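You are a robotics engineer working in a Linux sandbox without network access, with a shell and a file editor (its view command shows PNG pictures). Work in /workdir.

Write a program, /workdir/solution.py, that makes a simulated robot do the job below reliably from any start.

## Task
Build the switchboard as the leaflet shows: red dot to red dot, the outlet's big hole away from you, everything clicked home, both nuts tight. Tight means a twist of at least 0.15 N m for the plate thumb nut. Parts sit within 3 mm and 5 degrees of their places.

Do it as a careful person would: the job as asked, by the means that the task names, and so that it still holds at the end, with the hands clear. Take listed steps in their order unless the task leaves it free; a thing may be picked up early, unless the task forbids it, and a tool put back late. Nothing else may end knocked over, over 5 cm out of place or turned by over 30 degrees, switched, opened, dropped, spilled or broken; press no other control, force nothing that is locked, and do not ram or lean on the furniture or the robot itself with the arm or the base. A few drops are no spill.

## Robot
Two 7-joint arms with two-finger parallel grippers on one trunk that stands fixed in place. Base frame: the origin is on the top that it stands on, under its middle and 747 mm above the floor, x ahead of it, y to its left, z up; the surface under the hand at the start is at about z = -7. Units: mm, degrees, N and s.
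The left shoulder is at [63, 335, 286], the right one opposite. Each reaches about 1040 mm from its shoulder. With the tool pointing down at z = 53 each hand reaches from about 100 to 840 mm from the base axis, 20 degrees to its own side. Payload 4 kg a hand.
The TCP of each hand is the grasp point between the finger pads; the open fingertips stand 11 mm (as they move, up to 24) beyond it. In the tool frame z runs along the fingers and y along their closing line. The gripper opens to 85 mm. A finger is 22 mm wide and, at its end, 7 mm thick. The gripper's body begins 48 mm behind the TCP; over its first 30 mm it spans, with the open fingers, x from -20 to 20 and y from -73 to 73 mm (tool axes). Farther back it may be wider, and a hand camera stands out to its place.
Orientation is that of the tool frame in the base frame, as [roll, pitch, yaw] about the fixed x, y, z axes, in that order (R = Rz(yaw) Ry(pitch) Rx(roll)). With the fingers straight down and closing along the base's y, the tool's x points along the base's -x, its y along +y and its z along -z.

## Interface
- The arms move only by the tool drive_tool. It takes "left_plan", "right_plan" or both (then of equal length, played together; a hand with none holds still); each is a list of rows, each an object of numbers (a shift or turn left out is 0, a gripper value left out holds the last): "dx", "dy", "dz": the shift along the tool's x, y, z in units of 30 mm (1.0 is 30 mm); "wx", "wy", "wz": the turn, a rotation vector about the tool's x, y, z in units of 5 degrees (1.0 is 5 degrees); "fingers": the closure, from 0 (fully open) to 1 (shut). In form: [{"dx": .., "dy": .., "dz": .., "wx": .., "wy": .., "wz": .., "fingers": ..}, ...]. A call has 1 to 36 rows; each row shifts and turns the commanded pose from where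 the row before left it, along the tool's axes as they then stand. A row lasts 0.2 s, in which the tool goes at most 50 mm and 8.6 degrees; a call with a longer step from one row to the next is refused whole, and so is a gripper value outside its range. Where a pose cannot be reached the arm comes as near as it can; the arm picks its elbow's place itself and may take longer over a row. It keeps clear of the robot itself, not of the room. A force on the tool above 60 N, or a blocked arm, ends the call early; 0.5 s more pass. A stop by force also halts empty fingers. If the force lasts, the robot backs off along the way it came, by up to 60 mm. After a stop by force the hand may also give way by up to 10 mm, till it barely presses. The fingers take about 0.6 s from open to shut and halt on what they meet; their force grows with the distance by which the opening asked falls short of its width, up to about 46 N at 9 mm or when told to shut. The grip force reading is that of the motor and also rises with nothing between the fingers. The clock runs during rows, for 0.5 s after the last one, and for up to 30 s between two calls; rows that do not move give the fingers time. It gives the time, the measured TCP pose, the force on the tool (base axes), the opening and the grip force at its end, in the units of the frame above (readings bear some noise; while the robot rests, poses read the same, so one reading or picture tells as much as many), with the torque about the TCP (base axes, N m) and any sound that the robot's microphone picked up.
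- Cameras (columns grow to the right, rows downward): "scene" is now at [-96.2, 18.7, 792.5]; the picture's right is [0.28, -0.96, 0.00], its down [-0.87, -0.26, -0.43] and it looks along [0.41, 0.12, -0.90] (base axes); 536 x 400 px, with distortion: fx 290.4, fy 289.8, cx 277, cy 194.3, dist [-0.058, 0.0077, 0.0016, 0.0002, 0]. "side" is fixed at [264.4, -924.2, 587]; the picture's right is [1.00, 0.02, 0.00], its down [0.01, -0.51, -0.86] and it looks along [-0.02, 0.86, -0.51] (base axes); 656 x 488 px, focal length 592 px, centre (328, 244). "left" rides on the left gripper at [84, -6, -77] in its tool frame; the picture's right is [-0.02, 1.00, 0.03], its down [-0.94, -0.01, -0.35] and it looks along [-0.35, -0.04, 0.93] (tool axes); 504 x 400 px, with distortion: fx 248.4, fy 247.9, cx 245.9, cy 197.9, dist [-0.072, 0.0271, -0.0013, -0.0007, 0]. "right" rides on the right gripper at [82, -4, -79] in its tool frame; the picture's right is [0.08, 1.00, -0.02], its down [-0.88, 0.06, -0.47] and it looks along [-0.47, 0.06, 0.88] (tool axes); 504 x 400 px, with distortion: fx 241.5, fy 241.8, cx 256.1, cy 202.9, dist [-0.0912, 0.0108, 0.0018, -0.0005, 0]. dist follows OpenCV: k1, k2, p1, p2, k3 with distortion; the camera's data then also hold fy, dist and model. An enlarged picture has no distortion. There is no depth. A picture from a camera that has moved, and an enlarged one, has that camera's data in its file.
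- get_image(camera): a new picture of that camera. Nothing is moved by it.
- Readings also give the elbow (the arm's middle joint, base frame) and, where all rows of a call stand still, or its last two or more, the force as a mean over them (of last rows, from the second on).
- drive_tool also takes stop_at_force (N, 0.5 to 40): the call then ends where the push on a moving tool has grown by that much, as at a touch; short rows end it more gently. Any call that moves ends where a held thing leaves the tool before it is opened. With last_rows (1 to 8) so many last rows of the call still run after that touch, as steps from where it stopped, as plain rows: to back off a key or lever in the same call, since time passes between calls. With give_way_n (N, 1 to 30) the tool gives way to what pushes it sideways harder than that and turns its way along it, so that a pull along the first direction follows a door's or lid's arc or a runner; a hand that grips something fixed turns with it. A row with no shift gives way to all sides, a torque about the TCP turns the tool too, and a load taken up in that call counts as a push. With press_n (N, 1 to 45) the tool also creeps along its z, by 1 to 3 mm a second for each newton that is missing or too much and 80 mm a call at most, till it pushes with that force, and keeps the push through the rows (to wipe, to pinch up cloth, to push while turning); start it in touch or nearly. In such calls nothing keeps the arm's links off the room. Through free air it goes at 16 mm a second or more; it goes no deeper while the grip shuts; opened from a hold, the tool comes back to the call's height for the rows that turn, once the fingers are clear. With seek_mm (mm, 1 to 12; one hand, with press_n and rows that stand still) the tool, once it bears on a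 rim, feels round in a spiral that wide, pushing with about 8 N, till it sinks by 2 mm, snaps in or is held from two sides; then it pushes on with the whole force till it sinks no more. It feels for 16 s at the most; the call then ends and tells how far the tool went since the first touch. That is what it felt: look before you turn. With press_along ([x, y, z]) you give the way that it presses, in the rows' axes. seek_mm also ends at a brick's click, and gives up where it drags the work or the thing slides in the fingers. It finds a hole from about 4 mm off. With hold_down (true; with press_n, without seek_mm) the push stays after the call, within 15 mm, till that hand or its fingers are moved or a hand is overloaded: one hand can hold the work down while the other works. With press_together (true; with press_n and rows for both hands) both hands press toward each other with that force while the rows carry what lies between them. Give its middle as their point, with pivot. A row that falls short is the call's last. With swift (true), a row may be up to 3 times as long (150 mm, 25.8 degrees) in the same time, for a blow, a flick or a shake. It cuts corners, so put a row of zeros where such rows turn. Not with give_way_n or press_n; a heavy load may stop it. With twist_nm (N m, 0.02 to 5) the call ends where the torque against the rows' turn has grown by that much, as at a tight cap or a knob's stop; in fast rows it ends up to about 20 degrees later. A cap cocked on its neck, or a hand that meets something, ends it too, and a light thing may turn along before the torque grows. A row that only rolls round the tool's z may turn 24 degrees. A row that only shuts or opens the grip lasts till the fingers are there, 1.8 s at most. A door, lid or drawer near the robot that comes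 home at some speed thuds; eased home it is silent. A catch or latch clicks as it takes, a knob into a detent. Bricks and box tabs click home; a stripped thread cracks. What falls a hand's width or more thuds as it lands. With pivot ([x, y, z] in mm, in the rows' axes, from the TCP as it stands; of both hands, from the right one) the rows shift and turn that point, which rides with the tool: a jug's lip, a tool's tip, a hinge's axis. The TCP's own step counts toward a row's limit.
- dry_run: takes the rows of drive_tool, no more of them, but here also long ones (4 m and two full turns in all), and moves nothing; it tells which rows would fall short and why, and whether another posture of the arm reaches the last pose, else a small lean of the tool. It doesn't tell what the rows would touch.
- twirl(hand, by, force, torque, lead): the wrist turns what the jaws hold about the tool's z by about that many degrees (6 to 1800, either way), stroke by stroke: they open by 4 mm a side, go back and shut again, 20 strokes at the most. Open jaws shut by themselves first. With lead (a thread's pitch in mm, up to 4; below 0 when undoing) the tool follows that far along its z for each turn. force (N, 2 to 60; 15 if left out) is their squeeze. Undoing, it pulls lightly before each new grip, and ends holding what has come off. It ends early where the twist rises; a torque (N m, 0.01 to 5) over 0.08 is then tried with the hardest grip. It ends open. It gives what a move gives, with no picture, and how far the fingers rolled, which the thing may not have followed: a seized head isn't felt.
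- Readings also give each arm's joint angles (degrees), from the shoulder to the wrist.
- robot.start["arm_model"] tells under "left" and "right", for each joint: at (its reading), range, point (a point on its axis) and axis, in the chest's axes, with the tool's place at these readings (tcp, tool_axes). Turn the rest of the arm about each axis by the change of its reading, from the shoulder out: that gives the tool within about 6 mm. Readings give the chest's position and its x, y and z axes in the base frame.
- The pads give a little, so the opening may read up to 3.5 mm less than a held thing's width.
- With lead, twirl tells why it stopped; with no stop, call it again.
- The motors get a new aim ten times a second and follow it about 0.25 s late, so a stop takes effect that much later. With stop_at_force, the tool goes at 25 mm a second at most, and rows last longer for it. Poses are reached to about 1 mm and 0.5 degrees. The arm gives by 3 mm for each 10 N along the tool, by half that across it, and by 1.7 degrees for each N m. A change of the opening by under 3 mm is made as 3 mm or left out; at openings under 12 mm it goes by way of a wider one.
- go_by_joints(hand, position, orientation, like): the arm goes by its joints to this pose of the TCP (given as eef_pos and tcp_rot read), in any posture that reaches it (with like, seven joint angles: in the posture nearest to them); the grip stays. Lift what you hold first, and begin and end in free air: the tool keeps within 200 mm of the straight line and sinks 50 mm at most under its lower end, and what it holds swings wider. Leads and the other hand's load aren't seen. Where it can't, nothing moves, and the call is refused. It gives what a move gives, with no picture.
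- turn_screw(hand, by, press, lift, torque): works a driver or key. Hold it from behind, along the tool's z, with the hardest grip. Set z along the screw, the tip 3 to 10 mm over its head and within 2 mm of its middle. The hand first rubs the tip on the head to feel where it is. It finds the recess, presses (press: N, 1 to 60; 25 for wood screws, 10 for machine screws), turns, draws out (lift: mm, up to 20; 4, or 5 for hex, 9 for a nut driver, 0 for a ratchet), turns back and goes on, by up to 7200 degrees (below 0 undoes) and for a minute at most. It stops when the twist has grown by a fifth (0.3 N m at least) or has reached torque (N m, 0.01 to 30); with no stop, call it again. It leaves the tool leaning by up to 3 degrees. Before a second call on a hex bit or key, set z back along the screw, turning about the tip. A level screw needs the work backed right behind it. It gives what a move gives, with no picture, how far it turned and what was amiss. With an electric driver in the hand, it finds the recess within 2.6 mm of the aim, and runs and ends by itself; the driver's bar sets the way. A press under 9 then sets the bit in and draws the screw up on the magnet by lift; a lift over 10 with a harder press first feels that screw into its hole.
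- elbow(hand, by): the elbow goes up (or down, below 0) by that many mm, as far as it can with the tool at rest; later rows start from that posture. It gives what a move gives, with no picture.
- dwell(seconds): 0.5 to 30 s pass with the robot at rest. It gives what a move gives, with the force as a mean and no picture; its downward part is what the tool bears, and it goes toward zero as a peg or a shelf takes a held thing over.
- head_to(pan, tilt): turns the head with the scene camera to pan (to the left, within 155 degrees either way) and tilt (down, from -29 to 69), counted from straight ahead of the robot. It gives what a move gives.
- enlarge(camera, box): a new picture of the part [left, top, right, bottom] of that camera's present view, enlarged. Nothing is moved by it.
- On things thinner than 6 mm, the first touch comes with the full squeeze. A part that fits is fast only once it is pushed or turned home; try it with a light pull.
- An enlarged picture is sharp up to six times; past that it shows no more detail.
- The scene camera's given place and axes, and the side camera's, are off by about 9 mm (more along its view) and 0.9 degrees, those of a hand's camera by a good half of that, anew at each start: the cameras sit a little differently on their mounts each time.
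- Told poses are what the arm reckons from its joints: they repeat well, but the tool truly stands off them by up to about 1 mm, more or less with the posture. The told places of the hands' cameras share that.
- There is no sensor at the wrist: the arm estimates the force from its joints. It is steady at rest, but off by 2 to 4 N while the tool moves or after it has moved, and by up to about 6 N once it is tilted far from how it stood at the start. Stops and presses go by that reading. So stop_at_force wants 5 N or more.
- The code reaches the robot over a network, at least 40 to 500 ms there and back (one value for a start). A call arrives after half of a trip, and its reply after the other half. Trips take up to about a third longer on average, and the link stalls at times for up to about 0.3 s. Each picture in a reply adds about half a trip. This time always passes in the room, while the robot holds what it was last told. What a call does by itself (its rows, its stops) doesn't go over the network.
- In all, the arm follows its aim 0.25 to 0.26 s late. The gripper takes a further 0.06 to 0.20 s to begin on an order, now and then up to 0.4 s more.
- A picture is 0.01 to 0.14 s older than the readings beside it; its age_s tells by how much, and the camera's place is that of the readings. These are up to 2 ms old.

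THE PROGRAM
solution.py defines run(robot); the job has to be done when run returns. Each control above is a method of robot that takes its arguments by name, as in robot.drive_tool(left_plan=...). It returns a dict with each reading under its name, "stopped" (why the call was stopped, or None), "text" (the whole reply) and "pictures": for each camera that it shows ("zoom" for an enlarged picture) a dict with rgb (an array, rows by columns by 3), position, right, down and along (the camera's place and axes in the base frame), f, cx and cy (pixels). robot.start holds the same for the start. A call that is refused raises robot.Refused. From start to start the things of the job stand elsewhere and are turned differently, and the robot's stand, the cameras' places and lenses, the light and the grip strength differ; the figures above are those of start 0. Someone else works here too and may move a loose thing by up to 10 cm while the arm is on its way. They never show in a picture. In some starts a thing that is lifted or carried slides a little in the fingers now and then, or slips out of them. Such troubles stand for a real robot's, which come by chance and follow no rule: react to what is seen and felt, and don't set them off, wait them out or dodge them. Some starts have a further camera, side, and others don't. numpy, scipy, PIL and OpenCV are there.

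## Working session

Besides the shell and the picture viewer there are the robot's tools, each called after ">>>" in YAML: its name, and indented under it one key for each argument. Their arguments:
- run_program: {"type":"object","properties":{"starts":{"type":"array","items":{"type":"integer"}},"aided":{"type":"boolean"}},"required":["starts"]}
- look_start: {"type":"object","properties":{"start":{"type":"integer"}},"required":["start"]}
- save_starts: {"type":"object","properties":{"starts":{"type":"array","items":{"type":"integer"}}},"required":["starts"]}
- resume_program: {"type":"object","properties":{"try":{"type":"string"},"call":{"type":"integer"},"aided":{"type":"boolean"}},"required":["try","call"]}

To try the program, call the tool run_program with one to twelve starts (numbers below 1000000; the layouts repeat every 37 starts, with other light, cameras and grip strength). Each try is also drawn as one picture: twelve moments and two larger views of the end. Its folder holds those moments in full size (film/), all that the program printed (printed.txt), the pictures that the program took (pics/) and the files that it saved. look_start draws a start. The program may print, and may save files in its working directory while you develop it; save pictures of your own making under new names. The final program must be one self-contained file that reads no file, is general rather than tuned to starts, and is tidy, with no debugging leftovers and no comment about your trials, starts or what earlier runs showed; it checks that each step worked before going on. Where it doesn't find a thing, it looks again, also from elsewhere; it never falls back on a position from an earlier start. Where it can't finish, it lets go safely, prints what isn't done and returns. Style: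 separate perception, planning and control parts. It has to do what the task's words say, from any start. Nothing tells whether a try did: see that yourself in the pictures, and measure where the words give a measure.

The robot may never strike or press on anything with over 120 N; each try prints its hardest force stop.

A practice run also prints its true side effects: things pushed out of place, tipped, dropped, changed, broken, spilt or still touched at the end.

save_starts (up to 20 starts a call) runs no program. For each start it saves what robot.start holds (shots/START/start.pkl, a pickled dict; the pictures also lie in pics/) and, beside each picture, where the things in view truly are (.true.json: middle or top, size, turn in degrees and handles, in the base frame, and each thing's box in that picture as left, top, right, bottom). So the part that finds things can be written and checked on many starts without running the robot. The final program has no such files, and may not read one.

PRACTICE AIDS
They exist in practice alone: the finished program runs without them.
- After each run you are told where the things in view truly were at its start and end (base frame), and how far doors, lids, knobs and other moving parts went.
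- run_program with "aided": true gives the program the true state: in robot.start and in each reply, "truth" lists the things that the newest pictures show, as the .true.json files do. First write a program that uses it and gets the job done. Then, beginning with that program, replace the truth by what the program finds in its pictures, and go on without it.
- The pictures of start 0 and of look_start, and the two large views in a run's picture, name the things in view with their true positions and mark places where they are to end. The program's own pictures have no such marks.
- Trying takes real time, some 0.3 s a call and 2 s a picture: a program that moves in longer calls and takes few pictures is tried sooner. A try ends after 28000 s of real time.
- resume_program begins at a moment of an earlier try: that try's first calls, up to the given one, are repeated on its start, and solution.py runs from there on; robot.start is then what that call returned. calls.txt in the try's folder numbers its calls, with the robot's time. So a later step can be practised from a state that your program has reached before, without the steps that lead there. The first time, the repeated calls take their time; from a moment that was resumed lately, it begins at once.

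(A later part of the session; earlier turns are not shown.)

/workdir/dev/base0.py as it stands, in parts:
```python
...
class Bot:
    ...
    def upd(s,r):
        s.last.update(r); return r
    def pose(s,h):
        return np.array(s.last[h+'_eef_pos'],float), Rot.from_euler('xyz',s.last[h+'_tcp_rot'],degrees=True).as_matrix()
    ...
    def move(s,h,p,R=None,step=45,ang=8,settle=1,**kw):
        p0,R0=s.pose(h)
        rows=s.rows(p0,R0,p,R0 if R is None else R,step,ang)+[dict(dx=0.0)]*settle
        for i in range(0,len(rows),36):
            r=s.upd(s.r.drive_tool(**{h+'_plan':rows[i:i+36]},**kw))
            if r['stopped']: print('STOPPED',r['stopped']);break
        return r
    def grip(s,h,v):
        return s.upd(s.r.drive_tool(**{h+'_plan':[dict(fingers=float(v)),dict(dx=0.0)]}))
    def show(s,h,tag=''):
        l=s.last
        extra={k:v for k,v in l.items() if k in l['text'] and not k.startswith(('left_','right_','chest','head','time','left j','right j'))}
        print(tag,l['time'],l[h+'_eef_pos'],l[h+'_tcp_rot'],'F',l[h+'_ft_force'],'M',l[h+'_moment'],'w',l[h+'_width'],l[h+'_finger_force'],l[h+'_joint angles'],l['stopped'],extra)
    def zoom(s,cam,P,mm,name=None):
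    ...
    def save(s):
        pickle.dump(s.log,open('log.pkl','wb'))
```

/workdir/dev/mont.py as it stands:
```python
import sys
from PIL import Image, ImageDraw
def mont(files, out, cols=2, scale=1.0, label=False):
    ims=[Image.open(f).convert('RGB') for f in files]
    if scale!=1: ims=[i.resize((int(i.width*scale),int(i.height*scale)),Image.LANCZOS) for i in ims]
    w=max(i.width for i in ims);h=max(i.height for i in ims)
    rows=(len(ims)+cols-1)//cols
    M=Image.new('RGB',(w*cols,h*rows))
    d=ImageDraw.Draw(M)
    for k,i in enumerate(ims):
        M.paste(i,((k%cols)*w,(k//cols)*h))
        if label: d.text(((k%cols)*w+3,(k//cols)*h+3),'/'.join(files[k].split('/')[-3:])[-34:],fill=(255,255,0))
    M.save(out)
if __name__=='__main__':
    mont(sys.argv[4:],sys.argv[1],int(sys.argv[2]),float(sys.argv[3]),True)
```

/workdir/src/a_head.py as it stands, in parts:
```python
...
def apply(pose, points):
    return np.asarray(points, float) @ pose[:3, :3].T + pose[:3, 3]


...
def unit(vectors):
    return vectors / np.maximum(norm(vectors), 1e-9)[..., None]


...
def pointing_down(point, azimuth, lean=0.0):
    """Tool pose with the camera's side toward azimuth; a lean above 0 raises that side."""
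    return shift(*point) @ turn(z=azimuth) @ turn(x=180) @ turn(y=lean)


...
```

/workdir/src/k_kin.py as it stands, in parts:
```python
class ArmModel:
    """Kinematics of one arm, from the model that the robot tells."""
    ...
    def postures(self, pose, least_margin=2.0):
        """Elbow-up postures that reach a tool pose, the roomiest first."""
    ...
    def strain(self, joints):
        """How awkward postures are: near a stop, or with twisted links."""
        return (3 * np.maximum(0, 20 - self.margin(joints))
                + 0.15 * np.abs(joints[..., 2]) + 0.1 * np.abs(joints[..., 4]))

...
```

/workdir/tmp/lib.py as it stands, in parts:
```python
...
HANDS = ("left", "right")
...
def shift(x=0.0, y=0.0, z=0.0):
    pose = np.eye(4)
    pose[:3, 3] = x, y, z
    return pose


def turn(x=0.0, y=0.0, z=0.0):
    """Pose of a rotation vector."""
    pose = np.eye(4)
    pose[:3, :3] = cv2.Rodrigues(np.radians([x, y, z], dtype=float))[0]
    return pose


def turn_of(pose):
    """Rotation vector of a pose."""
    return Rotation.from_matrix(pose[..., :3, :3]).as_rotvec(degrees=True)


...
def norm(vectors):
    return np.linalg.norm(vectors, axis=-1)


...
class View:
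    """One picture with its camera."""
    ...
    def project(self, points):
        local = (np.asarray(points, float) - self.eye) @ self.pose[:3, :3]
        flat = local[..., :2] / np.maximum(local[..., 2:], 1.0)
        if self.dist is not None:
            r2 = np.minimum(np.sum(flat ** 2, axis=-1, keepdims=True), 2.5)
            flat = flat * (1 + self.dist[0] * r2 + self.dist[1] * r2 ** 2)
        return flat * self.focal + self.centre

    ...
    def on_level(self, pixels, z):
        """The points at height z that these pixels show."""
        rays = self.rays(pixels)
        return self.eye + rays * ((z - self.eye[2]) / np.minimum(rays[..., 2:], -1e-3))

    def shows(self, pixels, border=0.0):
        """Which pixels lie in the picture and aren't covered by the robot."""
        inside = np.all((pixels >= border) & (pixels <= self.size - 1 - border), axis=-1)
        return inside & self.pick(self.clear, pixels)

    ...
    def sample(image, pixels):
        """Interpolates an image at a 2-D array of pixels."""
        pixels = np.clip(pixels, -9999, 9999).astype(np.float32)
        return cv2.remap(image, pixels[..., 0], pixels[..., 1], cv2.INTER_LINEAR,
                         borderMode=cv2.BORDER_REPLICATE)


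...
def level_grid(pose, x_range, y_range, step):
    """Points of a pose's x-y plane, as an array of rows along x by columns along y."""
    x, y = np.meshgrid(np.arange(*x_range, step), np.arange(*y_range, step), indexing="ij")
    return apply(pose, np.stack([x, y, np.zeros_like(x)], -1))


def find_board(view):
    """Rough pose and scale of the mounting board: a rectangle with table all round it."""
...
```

>>> run_program:
  starts: [0,5,6]
  aided: true

```text
start 0: the program ran to its end; ended at 300 s after 86 calls; force stops 0; side effects: none; picture: runs/005_start0/film.png
truly, at the start (base frame, mm): module grid middle [398.0, 291.0, 7.0], turned -84.0 degrees; face plate middle [507.0, -232.0, 3.0], turned -86.0 degrees; fuse module middle [347.0, -274.0, 5.0], turned -163.0 degrees; indicator module middle [8.0, 158.0, 5.0], turned 34.0 degrees; outlet module middle [194.0, 594.0, 8.0], turned 123.0 degrees; switch module middle [258.0, 395.0, 5.0], turned 170.0 degrees; switch module middle [295.0, 465.0, 5.0], turned 169.0 degrees; switch module middle [164.0, 242.0, 5.0], turned -48.0 degrees; switch module middle [121.0, 524.0, 5.0], turned 70.0 degrees; switch module middle [418.0, -401.0, 5.0], turned 13.0 degrees; bell push module middle [345.0, -388.0, 5.0], turned 84.0 degrees; fan regulator module middle [280.0, -197.0, 14.0], turned 50.0 degrees; fuse carrier middle [194.0, -285.0, 0.0], turned 66.0 degrees; regulator cap middle [269.0, -283.0, 1.0], turned 23.0 degrees; plate thumb nut middle [211.0, 310.0, 1.0], turned 32.0 degrees; plate thumb nut middle [125.0, -137.0, 1.0], turned -67.0 degrees
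truly, at the end (base frame, mm): module grid middle [398.0, 291.0, 7.0], turned -84.0 degrees; face plate middle [507.0, -232.0, 3.0], turned -86.0 degrees; fuse module middle [347.0, -274.0, 5.0], turned -163.0 degrees; indicator module middle [8.0, 158.0, 5.0], turned 34.0 degrees; outlet module middle [194.0, 594.0, 8.0], turned 123.0 degrees; switch module middle [258.0, 395.0, 5.0], turned 170.0 degrees; switch module middle [295.0, 465.0, 5.0], turned 169.0 degrees; switch module middle [164.0, 242.0, 5.0], turned -48.0 degrees; switch module middle [121.0, 524.0, 5.0], turned 70.0 degrees; switch module middle [418.0, -401.0, 5.0], turned 13.0 degrees; bell push module middle [345.0, -388.0, 5.0], turned 84.0 degrees; fan regulator module middle [280.0, -197.0, 14.0], turned 50.0 degrees; fuse carrier middle [194.0, -285.0, 0.0], turned 66.0 degrees; regulator cap middle [269.0, -283.0, 1.0], turned 23.0 degrees; plate thumb nut middle [211.0, 310.0, 1.0], turned 32.0 degrees; plate thumb nut middle [125.0, -137.0, 1.0], turned -67.0 degrees
0.2] qerr 1.6 None
end_left_1_2 [ 282. -111.  187.] left dt 9.3 real 3.4 dq 158.0 err [ 0.  -0.2  0.3] qerr 1.9 None
end_left_1_3 [ 303. -101.  187.] left dt 5.3 real 2.0 dq 80.0 err [0.4 0.  0.4] qerr 2.7 None
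left dt 6.0 real 2.3 dq 106.0 err [-0.3 -0.3 -0.1] qerr 2.0 None
cal_right_00 [199.  62. 161.] right dt 10.9 real 4.3 dq 199.0 err [0.1 0.4 0.1] qerr 0.3 None
cal_right_01 [189. 173. 153.] right dt 2.3 real 0.8 dq 20.0 err [-0.6  0.4 -0.2] qerr 0.3 None
cal_right_02 [206. -51. 159.] right dt 3.0 real 1.1 dq 39.0 err [ 0.3 -0.3  0.7] qerr 0.4 None
cal_right_03 [318.  71. 176.] right dt 2.8 real 1.0 dq 31.0 err [ 0.4  0.  -0.7] qerr 1.1 None
cal_right_04 [126.  63. 170.] skip
cal_right_05 [268.  62. 162.] right dt 2.3 real 0.8 dq 19.0 err [ 0.3 -0.1 -0.2] qerr 0.8 None
cal_right_06 [202. -13. 167.] right dt 4.0 real 1.4 dq 52.0 err [-0.1  0.  -0.3] qerr 5.3 None
cal_right_07 [202. 136. 162.] right dt 4.9 real 1.9 dq 75.0 err [-0.   0.7 -0.4] qerr 0.6 None
cal_right_08 [230.  21. 161.] right dt 6.5 real 2.5 dq 103.0 err [-0.3 -0.3 -0.3] qerr 3.3 None
cal_right_09 [228. -51. 170.] right dt 4.9 real 2.0 dq 77.0 err [ 0.2 -0.2 -0.5] qerr 0.7 None
cal_right_10 [263.  79. 161.] right dt 6.0 real 2.4 dq 93.0 err [ 0.  -0.1 -0.4] qerr 2.4 None
cal_right_11 [239.  93. 161.] right dt 16.4 real 6.8 dq 302.0 err [-0.4 -0.4 -0.5] qerr 1.9 None
cal_right_12 [239.  37. 164.] right dt 3.0 real 1.3 dq 32.0 err [ 0.4 -0.3  0.3] qerr 0.4 None
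cal_right_13 [270.  52. 161.] right dt 13.5 real 5.7 dq 243.0 err [ 0.1 -0.1  0. ] qerr 1.5 None
cal_right_14 [249.  48. 269.] right dt 2.2 real 0.9 dq 18.0 err [-0.6  0.6  0.5] qerr 0.5 None
end_right_-1_0 [244. 245. 171.] right dt 10.8 real 4.3 dq 189.0 err [ 0.3  0.3 -0.2] qerr 0.8 None
end_right_-1_1 [255. 259. 171.] right dt 5.9 real 2.3 dq 89.0 err [-0.2  0.1  0.1] qerr 2.9 None
end_right_-1_2 [266. 219. 171.] right dt 9.7 real 4.2 dq 167.0 err [ 0.3  0.3 -0.3] qerr 2.9 None
end_right_-1_3 [240. 233. 171.] right dt 13.5 real 5.8 dq 243.0 err [-0.3 -0.3 -0.4] qerr 2.4 None
end_right_1_0 [ 281. -110.  171.] right dt 8.2 real 3.4 dq 136.0 err [-0.  -0.1 -0.1] qerr 0.4 None
end_right_1_1 [292. -96. 171.] right dt 5.1 real 2.1 dq 75.0 err [ 0.1 -0.2  0. ] qerr 2.6 None
end_right_1_2 [ 304. -136.  171.] right dt 7.8 real 3.2 dq 127.0 err [ 0.2 -0.1  0.1] qerr 2.3 None
end_right_1_3 [ 277. -122.  171.] right dt 11.5 real 4.7 dq 203.0 err [-0.   0.1 -0.1] qerr 7.7 None
right dt 5.5 real 2.2 dq 88.0 err [-0.1 -0.1 -0.5] qerr 2.3 None

start 5: the program ran to its end; ended at 292 s after 90 calls; force stops 0; side effects: none; picture: runs/005_start5/film.png
truly, at the start (base frame, mm): module grid middle [443.0, 157.0, 13.0], turned -91.0 degrees; face plate middle [466.0, -251.0, 13.0], turned -95.0 degrees; fuse module middle [77.0, 217.0, 11.0], turned 55.0 degrees; indicator module middle [325.0, -338.0, 11.0], turned 52.0 degrees; outlet module middle [519.0, 150.0, 14.0], turned 148.0 degrees; switch module middle [139.0, -51.0, 11.0], turned -112.0 degrees; switch module middle [204.0, 364.0, 11.0], turned -26.0 degrees; switch module middle [261.0, 321.0, 11.0], turned -146.0 degrees; switch module middle [241.0, -495.0, 11.0], turned 147.0 degrees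; switch module middle [309.0, -423.0, 11.0], turned -150.0 degrees; bell push module middle [297.0, 233.0, 11.0], turned -77.0 degrees; fan regulator module middle [97.0, -236.0, 20.0], turned -179.0 degrees; fuse carrier middle [186.0, -379.0, 6.0], turned -178.0 degrees; regulator cap middle [179.0, -213.0, 7.0], turned -176.0 degrees; plate thumb nut middle [215.0, -140.0, 7.0], turned -135.0 degrees; plate thumb nut middle [166.0, 190.0, 7.0], turned 116.0 degrees
truly, at the end (base frame, mm): module grid middle [443.0, 157.0, 13.0], turned -91.0 degrees; face plate middle [466.0, -251.0, 13.0], turned -95.0 degrees; fuse module middle [77.0, 217.0, 11.0], turned 55.0 degrees; indicator module middle [325.0, -338.0, 11.0], turned 52.0 degrees; outlet module middle [519.0, 150.0, 14.0], turned 148.0 degrees; switch module middle [139.0, -51.0, 11.0], turned -112.0 degrees; switch module middle [204.0, 364.0, 11.0], turned -26.0 degrees; switch module middle [261.0, 321.0, 11.0], turned -146.0 degrees; switch module middle [241.0, -495.0, 11.0], turned 147.0 degrees; switch module middle [309.0, -423.0, 11.0], turned -150.0 degrees; bell push module middle [297.0, 233.0, 11.0], turned -77.0 degrees; fan regulator module middle [97.0, -236.0, 20.0], turned -179.0 degrees; fuse carrier middle [186.0, -379.0, 6.0], turned -178.0 degrees; regulator cap middle [179.0, -213.0, 7.0], turned -176.0 degrees; plate thumb nut middle [215.0, -140.0, 7.0], turned -135.0 degrees; plate thumb nut middle [166.0, 190.0, 7.0], turned 116.0 degrees
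 qerr 1.3 None
end_left_1_1 [ 321. -228.  171.] left dt 5.1 real 2.0 dq 80.0 err [-0.2  0.5  0. ] qerr 1.5 None
end_left_1_2 [ 329. -274.  171.] no posture
end_left_1_3 [ 302. -256.  171.] left dt 13.3 real 5.4 dq 245.0 err [-0.2  0.1  0.1] qerr 1.9 None
left dt 6.0 real 2.3 dq 112.0 err [-0.4  0.  -0.3] qerr 3.5 None
cal_right_00 [227. -83. 168.] right dt 10.1 real 3.8 dq 184.0 err [ 0.6 -0.1 -0.1] qerr 1.5 None
cal_right_01 [233.  29. 167.] right dt 1.8 real 0.7 dq 17.0 err [-0.2  0.5 -0.5] qerr 0.9 None
cal_right_02 [ 219. -195.  158.] right dt 2.5 real 0.9 dq 31.0 err [-0.1 -0.1  0.1] qerr 4.1 None
cal_right_03 [344. -91. 191.] right dt 2.3 real 0.9 dq 29.0 err [ 0.2 -0.1 -0.1] qerr 0.5 None
cal_right_04 [150. -85. 171.] skip
cal_right_05 [300. -83. 173.] right dt 2.1 real 0.8 dq 19.0 err [ 0.3  0.3 -0.2] qerr 1.6 None
cal_right_06 [ 229. -161.  167.] no posture
cal_right_07 [229.  -6. 175.] right dt 3.4 real 1.3 dq 46.0 err [-0.3  0.3 -0.2] qerr 0.4 None
cal_right_08 [ 282. -122.  168.] right dt 7.1 real 3.0 dq 120.0 err [ 0.2 -0.5 -0.3] qerr 1.8 None
cal_right_09 [ 284. -199.  171.] right dt 4.8 real 2.0 dq 74.0 err [-0.3 -0.4  0. ] qerr 4.9 None
cal_right_10 [301. -35. 168.] right dt 3.9 real 1.7 dq 56.0 err [ 0.1 -0.   0. ] qerr 1.3 None
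cal_right_11 [265. -27. 168.] right dt 16.2 real 6.8 dq 301.0 err [ 0.1 -0.  -0.2] qerr 1.2 None
cal_right_12 [265. -86. 174.] right dt 3.4 real 1.5 dq 47.0 err [ 0.4  0.4 -0.4] qerr 2.9 None
cal_right_13 [321. -66. 168.] right dt 12.8 real 5.5 dq 233.0 err [-0.1 -0.1 -0.3] qerr 0.7 None
cal_right_14 [308. -60. 277.] right dt 2.1 real 0.9 dq 20.0 err [0.2 0.6 1.1] qerr 0.7 None
end_right_-1_0 [285.  96. 180.] right dt 11.0 real 4.5 dq 195.0 err [-0.6  0.1  0.3] qerr 0.3 None
end_right_-1_1 [322. 118. 181.] right dt 5.4 real 2.4 dq 87.0 err [0.  0.  0.5] qerr 2.1 None
end_right_-1_2 [303.  93. 181.] right dt 9.1 real 4.2 dq 159.0 err [0.3 0.2 0.2] qerr 2.0 None
end_right_-1_3 [300. 115. 181.] right dt 12.8 real 5.6 dq 234.0 err [ 0.1  0.2 -0.7] qerr 3.1 None
end_right_1_0 [ 298. -261.  180.] right dt 6.8 real 3.0 dq 114.0 err [-0.1 -0.3  0.4] qerr 3.0 None
end_right_1_1 [ 334. -239.  181.] right dt 4.3 real 1.8 dq 64.0 err [-0.1 -0.2 -0. ] qerr 3.2 None
end_right_1_2 [ 316. -264.  181.] right dt 7.1 real 3.0 dq 119.0 err [-0.2  0.  -0.1] qerr 1.6 None
end_right_1_3 [ 312. -242.  181.] right dt 10.8 real 4.4 dq 198.0 err [-0.1 -0.7 -0.3] qerr 4.8 None
right dt 5.5 real 2.3 dq 101.0 err [-0.3  0.2 -0.4] qerr 0.1 None

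start 6: the program ran to its end; ended at 296 s after 92 calls; force stops 0; side effects: none; picture: runs/005_start6/film.png
truly, at the start (base frame, mm): module grid middle [447.0, 230.0, 6.0], turned -87.0 degrees; face plate middle [440.0, -206.0, 6.0], turned -109.0 degrees; fuse module middle [480.0, -445.0, 4.0], turned 175.0 degrees; indicator module middle [563.0, -182.0, 4.0], turned -167.0 degrees; outlet module middle [126.0, 412.0, 8.0], turned -47.0 degrees; switch module middle [100.0, -179.0, 4.0], turned 71.0 degrees; switch module middle [216.0, 356.0, 4.0], turned 14.0 degrees; switch module middle [188.0, -464.0, 4.0], turned -39.0 degrees; switch module middle [290.0, 515.0, 4.0], turned -69.0 degrees; switch module middle [183.0, 454.0, 4.0], turned -127.0 degrees; bell push module middle [145.0, 136.0, 4.0], turned 85.0 degrees; fan regulator module middle [168.0, -44.0, 14.0], turned 101.0 degrees; fuse carrier middle [182.0, -237.0, 0.0], turned 150.0 degrees; regulator cap middle [159.0, 268.0, 0.0], turned 88.0 degrees; plate thumb nut middle [325.0, 327.0, 0.0], turned 2.0 degrees; plate thumb nut middle [220.0, -326.0, 0.0], turned 145.0 degrees
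truly, at the end (base frame, mm): module grid middle [447.0, 230.0, 6.0], turned -87.0 degrees; face plate middle [440.0, -206.0, 6.0], turned -109.0 degrees; fuse module middle [480.0, -445.0, 4.0], turned 175.0 degrees; indicator module middle [563.0, -182.0, 4.0], turned -167.0 degrees; outlet module middle [126.0, 412.0, 8.0], turned -47.0 degrees; switch module middle [100.0, -179.0, 4.0], turned 71.0 degrees; switch module middle [216.0, 356.0, 4.0], turned 14.0 degrees; switch module middle [188.0, -464.0, 4.0], turned -39.0 degrees; switch module middle [290.0, 515.0, 4.0], turned -69.0 degrees; switch module middle [183.0, 454.0, 4.0], turned -127.0 degrees; bell push module middle [145.0, 136.0, 4.0], turned 85.0 degrees; fan regulator module middle [168.0, -44.0, 14.0], turned 101.0 degrees; fuse carrier middle [182.0, -237.0, 0.0], turned 150.0 degrees; regulator cap middle [159.0, 268.0, 0.0], turned 88.0 degrees; plate thumb nut middle [325.0, 327.0, 0.0], turned 2.0 degrees; plate thumb nut middle [220.0, -326.0, 0.0], turned 145.0 degrees
rr 0.8 None
end_left_1_2 [ 271. -153.  177.] left dt 9.6 real 3.4 dq 159.0 err [-0.1 -0.1 -0.5] qerr 1.7 None
end_left_1_3 [ 273. -131.  177.] left dt 5.3 real 2.0 dq 78.0 err [-0.3 -0.5 -0.4] qerr 2.4 None
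left dt 6.4 real 2.4 dq 111.0 err [-0.1 -0.1  0.5] qerr 1.1 None
cal_right_00 [194.  50. 162.] right dt 11.0 real 4.2 dq 198.0 err [-0.4  0.1 -0.4] qerr 0.5 None
cal_right_01 [183. 162. 154.] right dt 2.5 real 0.8 dq 20.0 err [-0.5  0.3 -0.4] qerr 0.4 None
cal_right_02 [203. -62. 159.] right dt 3.1 real 1.1 dq 38.0 err [ 0.1 -0.   0. ] qerr 0.5 None
cal_right_03 [311.  61. 185.] right dt 2.9 real 1.0 dq 31.0 err [-0.2 -0.1 -0.2] qerr 1.5 None
cal_right_04 [120.  52. 164.] skip
cal_right_05 [265.  50. 168.] right dt 2.7 real 0.9 dq 19.0 err [ 0.  -0.  -0.1] qerr 0.2 None
cal_right_06 [196. -24. 168.] right dt 4.2 real 1.5 dq 52.0 err [-0.3 -0.1  0.1] qerr 4.1 None
cal_right_07 [196. 125. 162.] right dt 5.0 real 1.8 dq 74.0 err [-0.4  0.4 -0.3] qerr 0.4 None
cal_right_08 [238.  -7. 162.] right dt 6.8 real 2.5 dq 107.0 err [-0.1  0.1  0.4] qerr 3.2 None
cal_right_09 [237. -81. 164.] right dt 5.0 real 2.0 dq 71.0 err [-0.4 -0.1 -0.1] qerr 3.8 None
cal_right_10 [285.  75. 162.] right dt 4.8 real 2.0 dq 65.0 err [-0.3  0.1 -0.3] qerr 0.5 None
cal_right_11 [252.  94. 162.] right dt 16.7 real 7.0 dq 304.0 err [ 0.4 -0.2 -0.2] qerr 2.0 None
cal_right_12 [252.  38. 170.] right dt 3.2 real 1.2 dq 31.0 err [-0.   0.4 -0.1] qerr 0.2 None
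cal_right_13 [295.  37. 162.] right dt 13.9 real 5.7 dq 246.0 err [0.1 0.2 0.2] qerr 0.6 None
cal_right_14 [282.  33. 271.] right dt 2.4 real 1.0 dq 18.0 err [-0.2  0.1  0.4] qerr 1.3 None
end_right_-1_0 [265. 235. 173.] right dt 11.2 real 4.5 dq 191.0 err [ 0.1 -0.7 -0.1] qerr 0.5 None
end_right_-1_1 [288. 234. 176.] right dt 6.0 real 2.5 dq 89.0 err [ 0.4 -0.2  0.1] qerr 1.0 None
end_right_-1_2 [304. 220. 176.] right dt 9.8 real 4.1 dq 167.0 err [-0.   0.2 -0.2] qerr 0.6 None
end_right_-1_3 [289. 219. 176.] right dt 13.9 real 5.8 dq 245.0 err [-0.1 -0.2  0.2] qerr 2.7 None
end_right_1_0 [ 252. -135.  173.] right dt 8.6 real 3.6 dq 142.0 err [-0.   0.   0.4] qerr 3.1 None
end_right_1_1 [ 275. -136.  176.] right dt 5.5 real 2.1 dq 76.0 err [-0.1 -0.1 -0.1] qerr 0.7 None
end_right_1_2 [ 292. -151.  176.] right dt 8.0 real 3.2 dq 128.0 err [ 0.3 -0.3 -0.2] qerr 1.6 None
end_right_1_3 [ 276. -152.  176.] right dt 11.9 real 4.7 dq 207.0 err [-0.2 -0.2 -0.4] qerr 17.7 None
right dt 4.9 real 1.9 dq 74.0 err [-0.1 -0.5 -0.2] qerr 1.7 None
```

```bash
cd /workdir; for s in 0 5 6; do stat -c '%y %n' runs/005_start$s/my_scene.png runs/005_start$s/log.pkl; grep -c REFUS runs/005_start$s/printed.txt; done; grep -h REFUS runs/005_start*/printed.txt
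R=runs/005_start0; python3 dev/mont.py tmp/m.png 4 0.8 $R/my_cal_right_0[0168].png $R/my_end_right*.png
```

```text
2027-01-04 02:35:46.833056390 +0000 runs/005_start0/my_scene.png
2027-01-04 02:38:00.719387159 +0000 runs/005_start0/log.pkl
0
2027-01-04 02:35:43.745056243 +0000 runs/005_start5/my_scene.png
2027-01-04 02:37:59.693062742 +0000 runs/005_start5/log.pkl
0
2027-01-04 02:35:41.897056154 +0000 runs/005_start6/my_scene.png
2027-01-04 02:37:59.429154857 +0000 runs/005_start6/log.pkl
0
```

View /workdir/tmp/m.png

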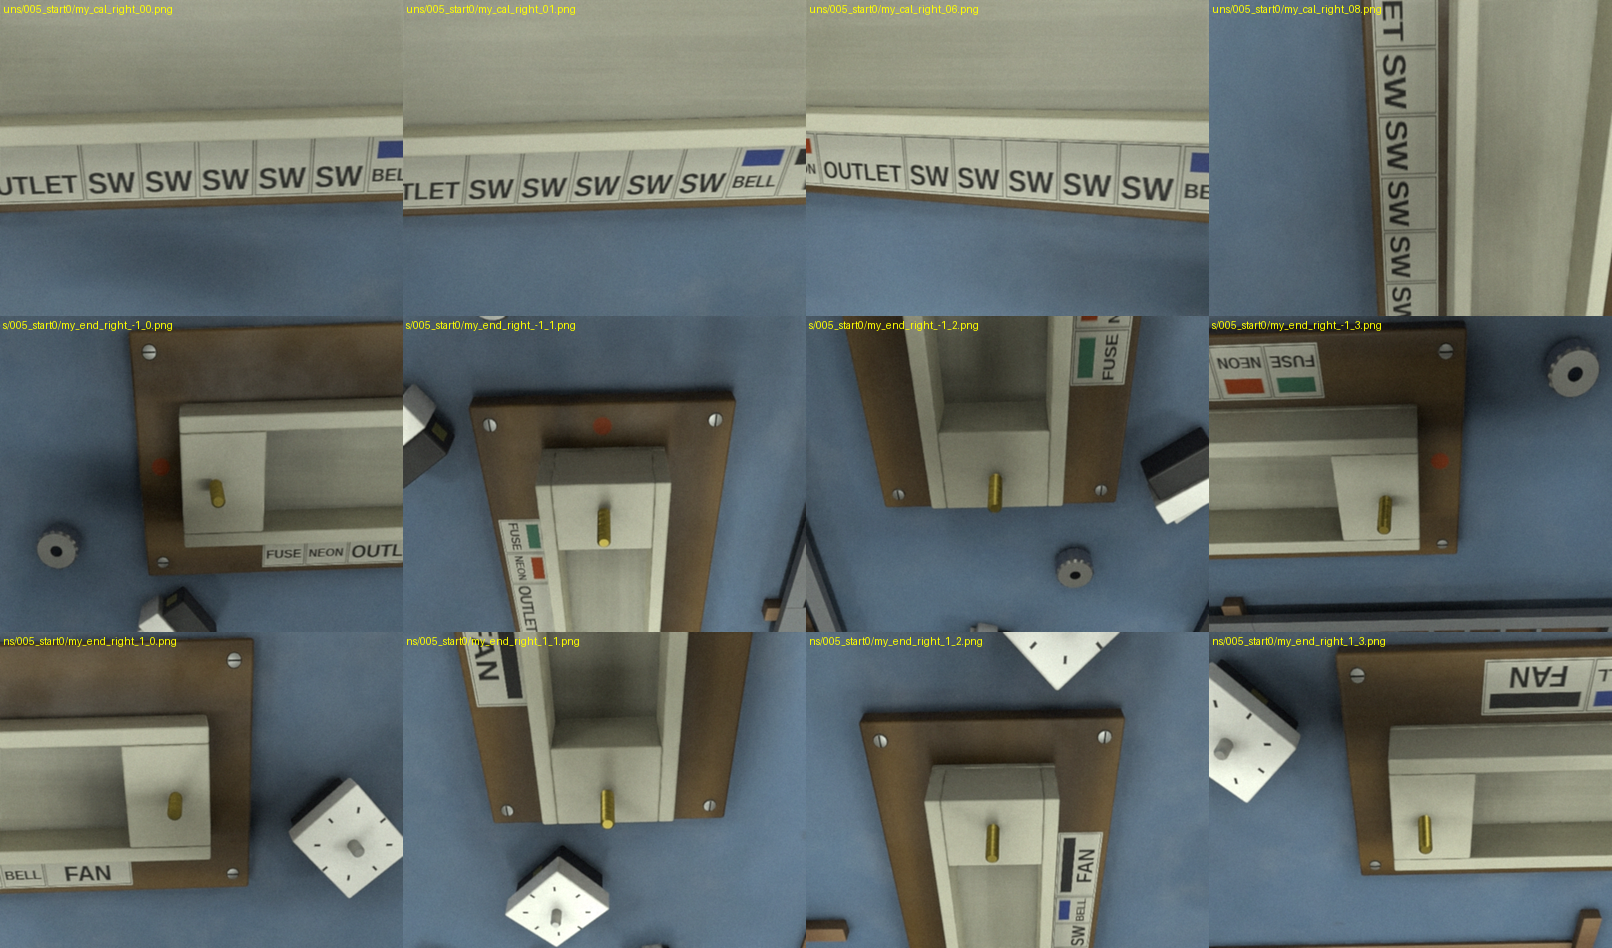

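```bash
cd /workdir && cat > src/d_calib.py << 'EOF'


def match_patch(image, patch, near, reach):
    """Sub-pixel corner (row, column) of a patch in an image, and how well it matches."""
    low = np.maximum(np.rint(near).astype(int) - reach, 0)
    window = image[low[0]:low[0] + patch.shape[0] + 2 * reach, low[1]:low[1] + patch.shape[1] + 2 * reach]
    if np.any(np.array(window.shape) < np.array(patch.shape) + 2):
        return near, 0.0
    score = cv2.matchTemplate(window, patch, cv2.TM_CCOEFF_NORMED)
    row, col = np.add(np.unravel_index(score[1:-1, 1:-1].argmax(), score[1:-1, 1:-1].shape), 1)
    offset = [peak_offset(*score[row - 1:row + 2, col]), peak_offset(*score[row, col - 1:col + 2])]
    return low + [row, col] + offset, score[row, col]


def peak_offset(before, peak, after):
    return np.clip(0.5 * (before - after) / np.minimum(before - 2 * peak + after, -1e-9), -0.5, 0.5)


def track_lettering(views, correction, label):
    """Pixels of the same bits of the label's lettering in each view (NaN where not seen)."""
    step, side = 0.25, 48
    grid = level_grid(label, (-85, 85), (-55, 55), step)
    inks = []
    for view in views:
        view.pose = view.told @ correction
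        pixels = view.project(grid)
        plan = view.sample(view.rgb.astype(np.float32).mean(axis=2), pixels)
        ink = cv2.morphologyEx(plan, cv2.MORPH_BLACKHAT, np.ones((13, 13), np.uint8))
        ink -= cv2.morphologyEx(ink, cv2.MORPH_OPEN, np.ones((45, 1), np.uint8))
        inks.append(cv2.GaussianBlur(ink * view.shows(pixels, 3), (0, 0), 1.2))
    inked = cv2.boxFilter(inks[0], -1, (side, 8 * side))[len(grid) // 2]
    start = np.array([len(grid) // 2 - 4 * side, np.argmax(inked[side:-side]) + side // 2])
    strip = inks[0][start[0]:start[0] + 8 * side, start[1]:start[1] + side]
    tracks = np.full((len(views), 8, 2), np.nan)
    for i, (view, ink) in enumerate(zip(views, inks)):
        found, _ = match_patch(ink, strip, start, 80)
        for k in range(8):
            corner, score = match_patch(ink, strip[k * side:(k + 1) * side], found + [k * side, 0], 10)
            if score > 0.8:
                middle = grid[0, 0] + label[:3, :2] @ (corner + (side - 1) / 2) * step
                tracks[i, k] = view.project(middle)
    return tracks


def calibrate_camera(views, label):
    """The hand camera's true pose within its told one, from several views of the label.

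    Returns that correction, the label's height and the remaining error in mm.
    """
    def correction_of(values):
        return shift(*values[:3]) @ turn(*values[3:6])

    def misfit(values):
        for view in views:
            view.pose = view.told @ correction_of(values)
        points = np.array([view.on_level(track, values[6]) for view, track in zip(views, tracks)])
        seen = np.isfinite(points[..., :1])
        middle = np.nansum(points, axis=0) / np.maximum(seen.sum(axis=0), 1)
        return np.append(np.nan_to_num(points - middle)[..., :2], values[:6] * [.1, .1, .1, 1, 1, 1])

    values = np.append(np.zeros(6), label[2, 3])
    for _ in range(2):
        tracks = track_lettering(views, correction_of(values), shift(z=values[6] - label[2, 3]) @ label)
        values = least_squares(misfit, values, loss="soft_l1", f_scale=0.5).x
    seen = np.isfinite(tracks[..., 0])
    errors = norm(misfit(values)[:-6].reshape(len(views), -1, 2))[seen]
    enough = np.sum(seen.sum(axis=1) >= 3) >= 6
    return correction_of(values), values[6], np.percentile(errors, 90) if enough else np.inf
EOF
cat > dev/data.py << 'EOF'
import sys,pickle,time; sys.path.insert(0,'/workdir/tmp'); sys.path.insert(0,'/workdir/dev')
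from lib import *
np.set_printoptions(precision=2,suppress=True,linewidth=200)
def load(run):
    L={}
    for l in pickle.load(open(f'/workdir/runs/{run}/log.pkl','rb')):
        if l['name']:
            l['pic']['rgb']=cv2.imread(f"/workdir/runs/{run}/my_{l['name']}.png")[...,::-1].copy(); L[l['name']]=l
    return L
EOF
cat src/a_head.py src/c_view.py src/d_calib.py src/k_kin.py > tmp/lib.py; cat > dev/t6.py << 'EOF'
from data import *
C={}
for s in (0,5,6):
    L=load(f'005_start{s}')
    sc,B,k=find_board(View(L['scene']['pic']))
    for h in HANDS:
        V=[View(l['pic']) for n,l in L.items() if n.startswith('cal_'+h)]
        t=time.time();c,z,e=calibrate_camera(V,B@shift(0,-45,5));C[s,h]=c
        print(s,h,len(V),c[:3,3],turn_of(c),round(z,2),round(e,2),round(time.time()-t,1))
        tr=track_lettering(V,c,B@shift(0,-45,z))
        P=np.array([v.on_level(t,z) for v,t in zip(V,tr)]);d=P-np.nanmean(P,0)
        print('   ',np.isfinite(tr[...,0]).sum(1),np.nanmean(d,1)[:,:2].T.round(2).tolist(),np.nanstd(d,1)[:,:2].mean())
        for sub in (V[::2],V[:1]+V[1::2]):
            c,z,e=calibrate_camera(sub,B@shift(0,-45,5));print('     sub',c[:3,3],turn_of(c),round(z,2))
pickle.dump(C,open('tmp/cal.pkl','wb'))
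EOF
python3 dev/t6.py
```

```text
0 left 10 [ 4.48 -4.19  6.82] [ 0.67  0.28 -0.35] 5.8 0.18 0.8
    [8 8 4 8 8 8 8 8 8 8] [[0.0, -0.15, -0.2, 0.16, 0.06, 0.14, -0.0, 0.12, -0.09, -0.15], [0.12, 0.04, 0.1, 0.04, -0.11, 0.06, -0.14, -0.01, -0.09, 0.05]] 0.02418433205820291
     sub [ 5.18 -4.27  5.95] [ 0.6   0.1  -0.33] 5.89
     sub [ 4.12 -5.75  8.19] [ 0.48  0.34 -0.2 ] 4.53
0 right 14 [  2.17  -0.37 -11.57] [ 0.07  0.19 -0.38] 4.79 0.47 0.9
    [8 8 8 0 0 8 8 8 8 8 8 8 8 8] [[0.18, -0.23, -0.18, nan, nan, 0.2, -0.2, -0.11, 0.23, -0.47, 0.14, 0.35, 0.02, 0.06], [-0.14, 0.15, 0.13, nan, nan, -0.44, 0.02, 0.07, 0.22, 0.04, -0.08, 0.26, -0.2, -0.02]] nan
     sub [  2.89  -0.5  -11.12] [ 0.05  0.   -0.29] 4.91
     sub [  1.98  -0.   -11.89] [ 0.12  0.25 -0.51] 4.62
5 left 14 [-1.75 -4.76 -5.8 ] [-0.74  0.04 -0.18] 11.52 0.32 0.9
    [8 8 8 0 0 8 8 8 8 8 8 8 8 8] [[-0.15, -0.03, -0.03, nan, nan, 0.27, -0.31, 0.11, 0.03, -0.01, -0.05, 0.05, 0.13, -0.01], [0.03, 0.09, 0.08, nan, nan, 0.0, -0.14, 0.14, 0.04, 0.01, 0.12, -0.25, -0.11, -0.02]] nan
     sub [-1.09 -3.75 -5.8 ] [-0.51 -0.08 -0.26] 11.98
     sub [-1.78 -4.72 -5.67] [-0.73  0.07 -0.24] 11.27
5 right 13 [ 2.25 -4.67 10.01] [ 0.24  0.03 -0.14] 11.41 0.24 0.9
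    [8 8 8 0 0 8 8 8 8 8 8 8 8] [[0.08, 0.04, 0.04, nan, nan, 0.13, -0.15, -0.08, -0.01, -0.2, -0.1, 0.18, 0.06], [-0.18, 0.14, 0.18, nan, nan, 0.03, -0.19, 0.02, 0.07, -0.15, -0.02, -0.09, 0.19]] nan
     sub [ 43.19 -11.23  29.22] [ -0.48 -12.06   0.19] 12.65
     sub [ 1.67 -5.73  9.59] [-0.04  0.15 -0.09] 11.16
6 left 13 [1.28 0.83 0.7 ] [-0.16 -0.46  0.26] 5.68 0.3 0.9
    [8 8 8 0 0 8 8 8 8 8 8 8 8] [[-0.13, 0.05, 0.04, nan, nan, -0.04, 0.07, -0.15, -0.28, 0.1, 0.12, 0.14, 0.06], [-0.26, 0.1, 0.08, nan, nan, -0.18, -0.14, 0.24, -0.08, 0.01, -0.06, 0.15, 0.14]] nan
     sub [1.79 1.24 1.16] [-0.06 -0.57  0.2 ] 6.13
     sub [ 0.17 -0.48  0.11] [-0.48 -0.25  0.4 ] 5.77
6 right 14 [6.57 2.4  7.78] [-0.18 -0.22  0.31] 4.97 0.25 1.0
    [8 8 8 8 0 8 8 8 8 8 8 8 8 8] [[-0.08, -0.12, -0.11, 0.05, nan, 0.26, -0.15, -0.07, 0.22, -0.18, -0.04, 0.2, -0.02, 0.04], [0.11, 0.04, 0.08, -0.01, nan, -0.03, -0.06, 0.05, -0.04, 0.09, -0.14, 0.01, -0.13, 0.03]] nan
     sub [6.85 2.51 8.06] [-0.13 -0.29  0.32] 5.06
     sub [6.58 2.43 7.84] [-0.17 -0.21  0.28] 4.87/workdir/dev/t6.py:12: RuntimeWarning: Mean of empty slice
  print('   ',np.isfinite(tr[...,0]).sum(1),np.nanmean(d,1)[:,:2].T.round(2).tolist(),np.nanstd(d,1)[:,:2].mean())
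numpy/lib/_nanfunctions_impl.py:2015: RuntimeWarning: Degrees of freedom <= 0 for slice.
  var = nanvar(a, axis=axis, dtype=dtype, out=out, ddof=ddof,
```

```bash
cd /workdir
cat >> dev/base0.py << 'EOF'
class Bot2(Bot):
    def __init__(s,robot):
        Bot.__init__(s,robot);S=robot.start
        s.A={h:ArmModel(S['arm_model'][h],shift(*S['chest position'])) for h in HANDS}
    def T(s,h):
        p,R=s.pose(h);T=shift(*p);T[:3,:3]=R;return T
    def go(s,h,T):
        A=s.A;q=A[h].postures(T)
        if not len(q): print('no posture'); return False
        q0=np.array(s.last[h+'_joint angles'])
        q=q[np.argmin(A[h].strain(q)+0.1*np.abs(q-q0).max(1))]
        try: s.upd(s.r.go_by_joints(hand=h,position=T[:3,3].tolist(),orientation=Rot.from_matrix(T[:3,:3]).as_euler('xyz',degrees=True).tolist(),like=q.tolist()))
        except s.r.Refused as e: print('REFUSED',e,q0,q.round(1)); return False
        return True
    def look(s,h,P,az,lean,side,d,off,mm,name):
        Rc,pc=s.cam[h]['Rc'],s.cam[h]['pc'];P=np.array(P,float)
        T=pointing_down([0,0,0],az,lean)@turn(x=side)
        ray=unit(Rc@[off[0],off[1],1.])
        T[:3,3]=P-T[:3,:3]@(pc+d*ray)
        if T[2,3]<70 or T[0,3]<150: print('skip',name);return
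        if s.go(h,T):
            s.zoom(h,P,mm,name); return True
    def mv(s,h,T,**kw): return s.move(h,T[:3,3],T[:3,:3],**kw)
EOF
cat src/a_head.py src/c_view.py src/k_kin.py dev/base0.py - > solution.py << 'EOF'
def run(robot):
    sys.stdout=open('out.txt','w',buffering=1)
    b=Bot2(robot)
    for h,things in (('right',dict(fuse=[347,-274,5],bell=[345,-388,5],sw=[418,-401,5],fan=[280,-197,14],cap=[269,-283,1],car=[194,-285,0],nut=[211,310,1])),('left',dict(out=[194,594,8],ind=[8,158,5],car=[194,-285,0],nut=[125,-137,1],cap=[269,-283,1]))):
        for az,lean in ((0,-25),(0,25),(100,-25),(-100,-25),(170,-25)):
            for n,P in things.items():
                if n=='ind': continue
                b.look(h,P,az,lean,0,190,(0,-.15),75,f'p_{n}_{h}_{az}_{lean}')
        c,yaw={'right':([507,-232,3],-86),'left':([398,291,7],-84)}[h]
        for az,lean in ((0,0),(100,-20),(-100,-20),(170,-20)):
            for e in (-150,-75,0,75,150):
                if h=='right' and abs(e)==75: continue
                b.look(h,apply(shift(*c)@turn(z=yaw),[e,0,0]),az,lean,0,220,(0,-.15),130,f'l_{h}_{az}_{e}')
        sg=1 if h=='left' else -1
        b.go(h,pointing_down([350,sg*560,300],-90*sg))
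    h='right'
    b.go(h,pointing_down([400,-520,50],0))
    for v in (0,0.15,0.3,0.5,0.75,1.0):
        b.grip(h,v)
        b.mv(h,pointing_down([400,-520,30],0));b.show(h,'free')
        b.mv(h,pointing_down([400,-520,-10],0),step=2,stop_at_force=6);b.show(h,'touch')
        b.upd(robot.dwell(seconds=0.5));b.show(h,'dwell')
        b.upd(robot.drive_tool(right_plan=[dict(dz=2/30),{'dx':0},{'dx':0}]));b.show(h,'+2')
        b.upd(robot.drive_tool(right_plan=[{'dx':0},{'dx':0}]));b.show(h,'+0')
        b.upd(robot.drive_tool(right_plan=[dict(dz=2/30),{'dx':0},{'dx':0}]));b.show(h,'+2')
        b.mv(h,pointing_down([400,-520,40],0));b.show(h,'up')
    for k in range(3):
        b.mv(h,pointing_down([300+50*k,-620+30*k,100],40*k,10*k));b.show(h,'mv')
        for j in range(2): b.upd(robot.dwell(seconds=0.5));b.show(h,'dwell')
        for j in range(2): b.mv(h,pointing_down([300+50*k,-620+30*k,100],40*k,10*k));b.show(h,'again')
    b.save()
EOF
```

```text
(no output)
```

>>> run_program:
  starts: [0]
  aided: true

```text
start 0: the program ran to its end; ended at 348 s after 184 calls; force stops 0; side effects: none; picture: runs/006_start0/film.png
truly, at the start (base frame, mm): module grid middle [398.0, 291.0, 7.0], turned -84.0 degrees; face plate middle [507.0, -232.0, 3.0], turned -86.0 degrees; fuse module middle [347.0, -274.0, 5.0], turned -163.0 degrees; indicator module middle [8.0, 158.0, 5.0], turned 34.0 degrees; outlet module middle [194.0, 594.0, 8.0], turned 123.0 degrees; switch module middle [258.0, 395.0, 5.0], turned 170.0 degrees; switch module middle [295.0, 465.0, 5.0], turned 169.0 degrees; switch module middle [164.0, 242.0, 5.0], turned -48.0 degrees; switch module middle [121.0, 524.0, 5.0], turned 70.0 degrees; switch module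 middle [418.0, -401.0, 5.0], turned 13.0 degrees; bell push module middle [345.0, -388.0, 5.0], turned 84.0 degrees; fan regulator module middle [280.0, -197.0, 14.0], turned 50.0 degrees; fuse carrier middle [194.0, -285.0, 0.0], turned 66.0 degrees; regulator cap middle [269.0, -283.0, 1.0], turned 23.0 degrees; plate thumb nut middle [211.0, 310.0, 1.0], turned 32.0 degrees; plate thumb nut middle [125.0, -137.0, 1.0], turned -67.0 degrees
truly, at the end (base frame, mm): module grid middle [398.0, 291.0, 7.0], turned -84.0 degrees; face plate middle [507.0, -232.0, 3.0], turned -86.0 degrees; fuse module middle [347.0, -274.0, 5.0], turned -163.0 degrees; indicator module middle [8.0, 158.0, 5.0], turned 34.0 degrees; outlet module middle [194.0, 594.0, 8.0], turned 123.0 degrees; switch module middle [258.0, 395.0, 5.0], turned 170.0 degrees; switch module middle [295.0, 465.0, 5.0], turned 169.0 degrees; switch module middle [164.0, 242.0, 5.0], turned -48.0 degrees; switch module middle [121.0, 524.0, 5.0], turned 70.0 degrees; switch module middle [418.0, -401.0, 5.0], turned 13.0 degrees; bell push module middle [345.0, -388.0, 5.0], turned 84.0 degrees; fan regulator module middle [280.0, -197.0, 14.0], turned 50.0 degrees; fuse carrier middle [194.0, -285.0, 0.0], turned 66.0 degrees; regulator cap middle [269.0, -283.0, 1.0], turned 23.0 degrees; plate thumb nut middle [211.0, 310.0, 1.0], turned 32.0 degrees; plate thumb nut middle [125.0, -137.0, 1.0], turned -67.0 degrees
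```

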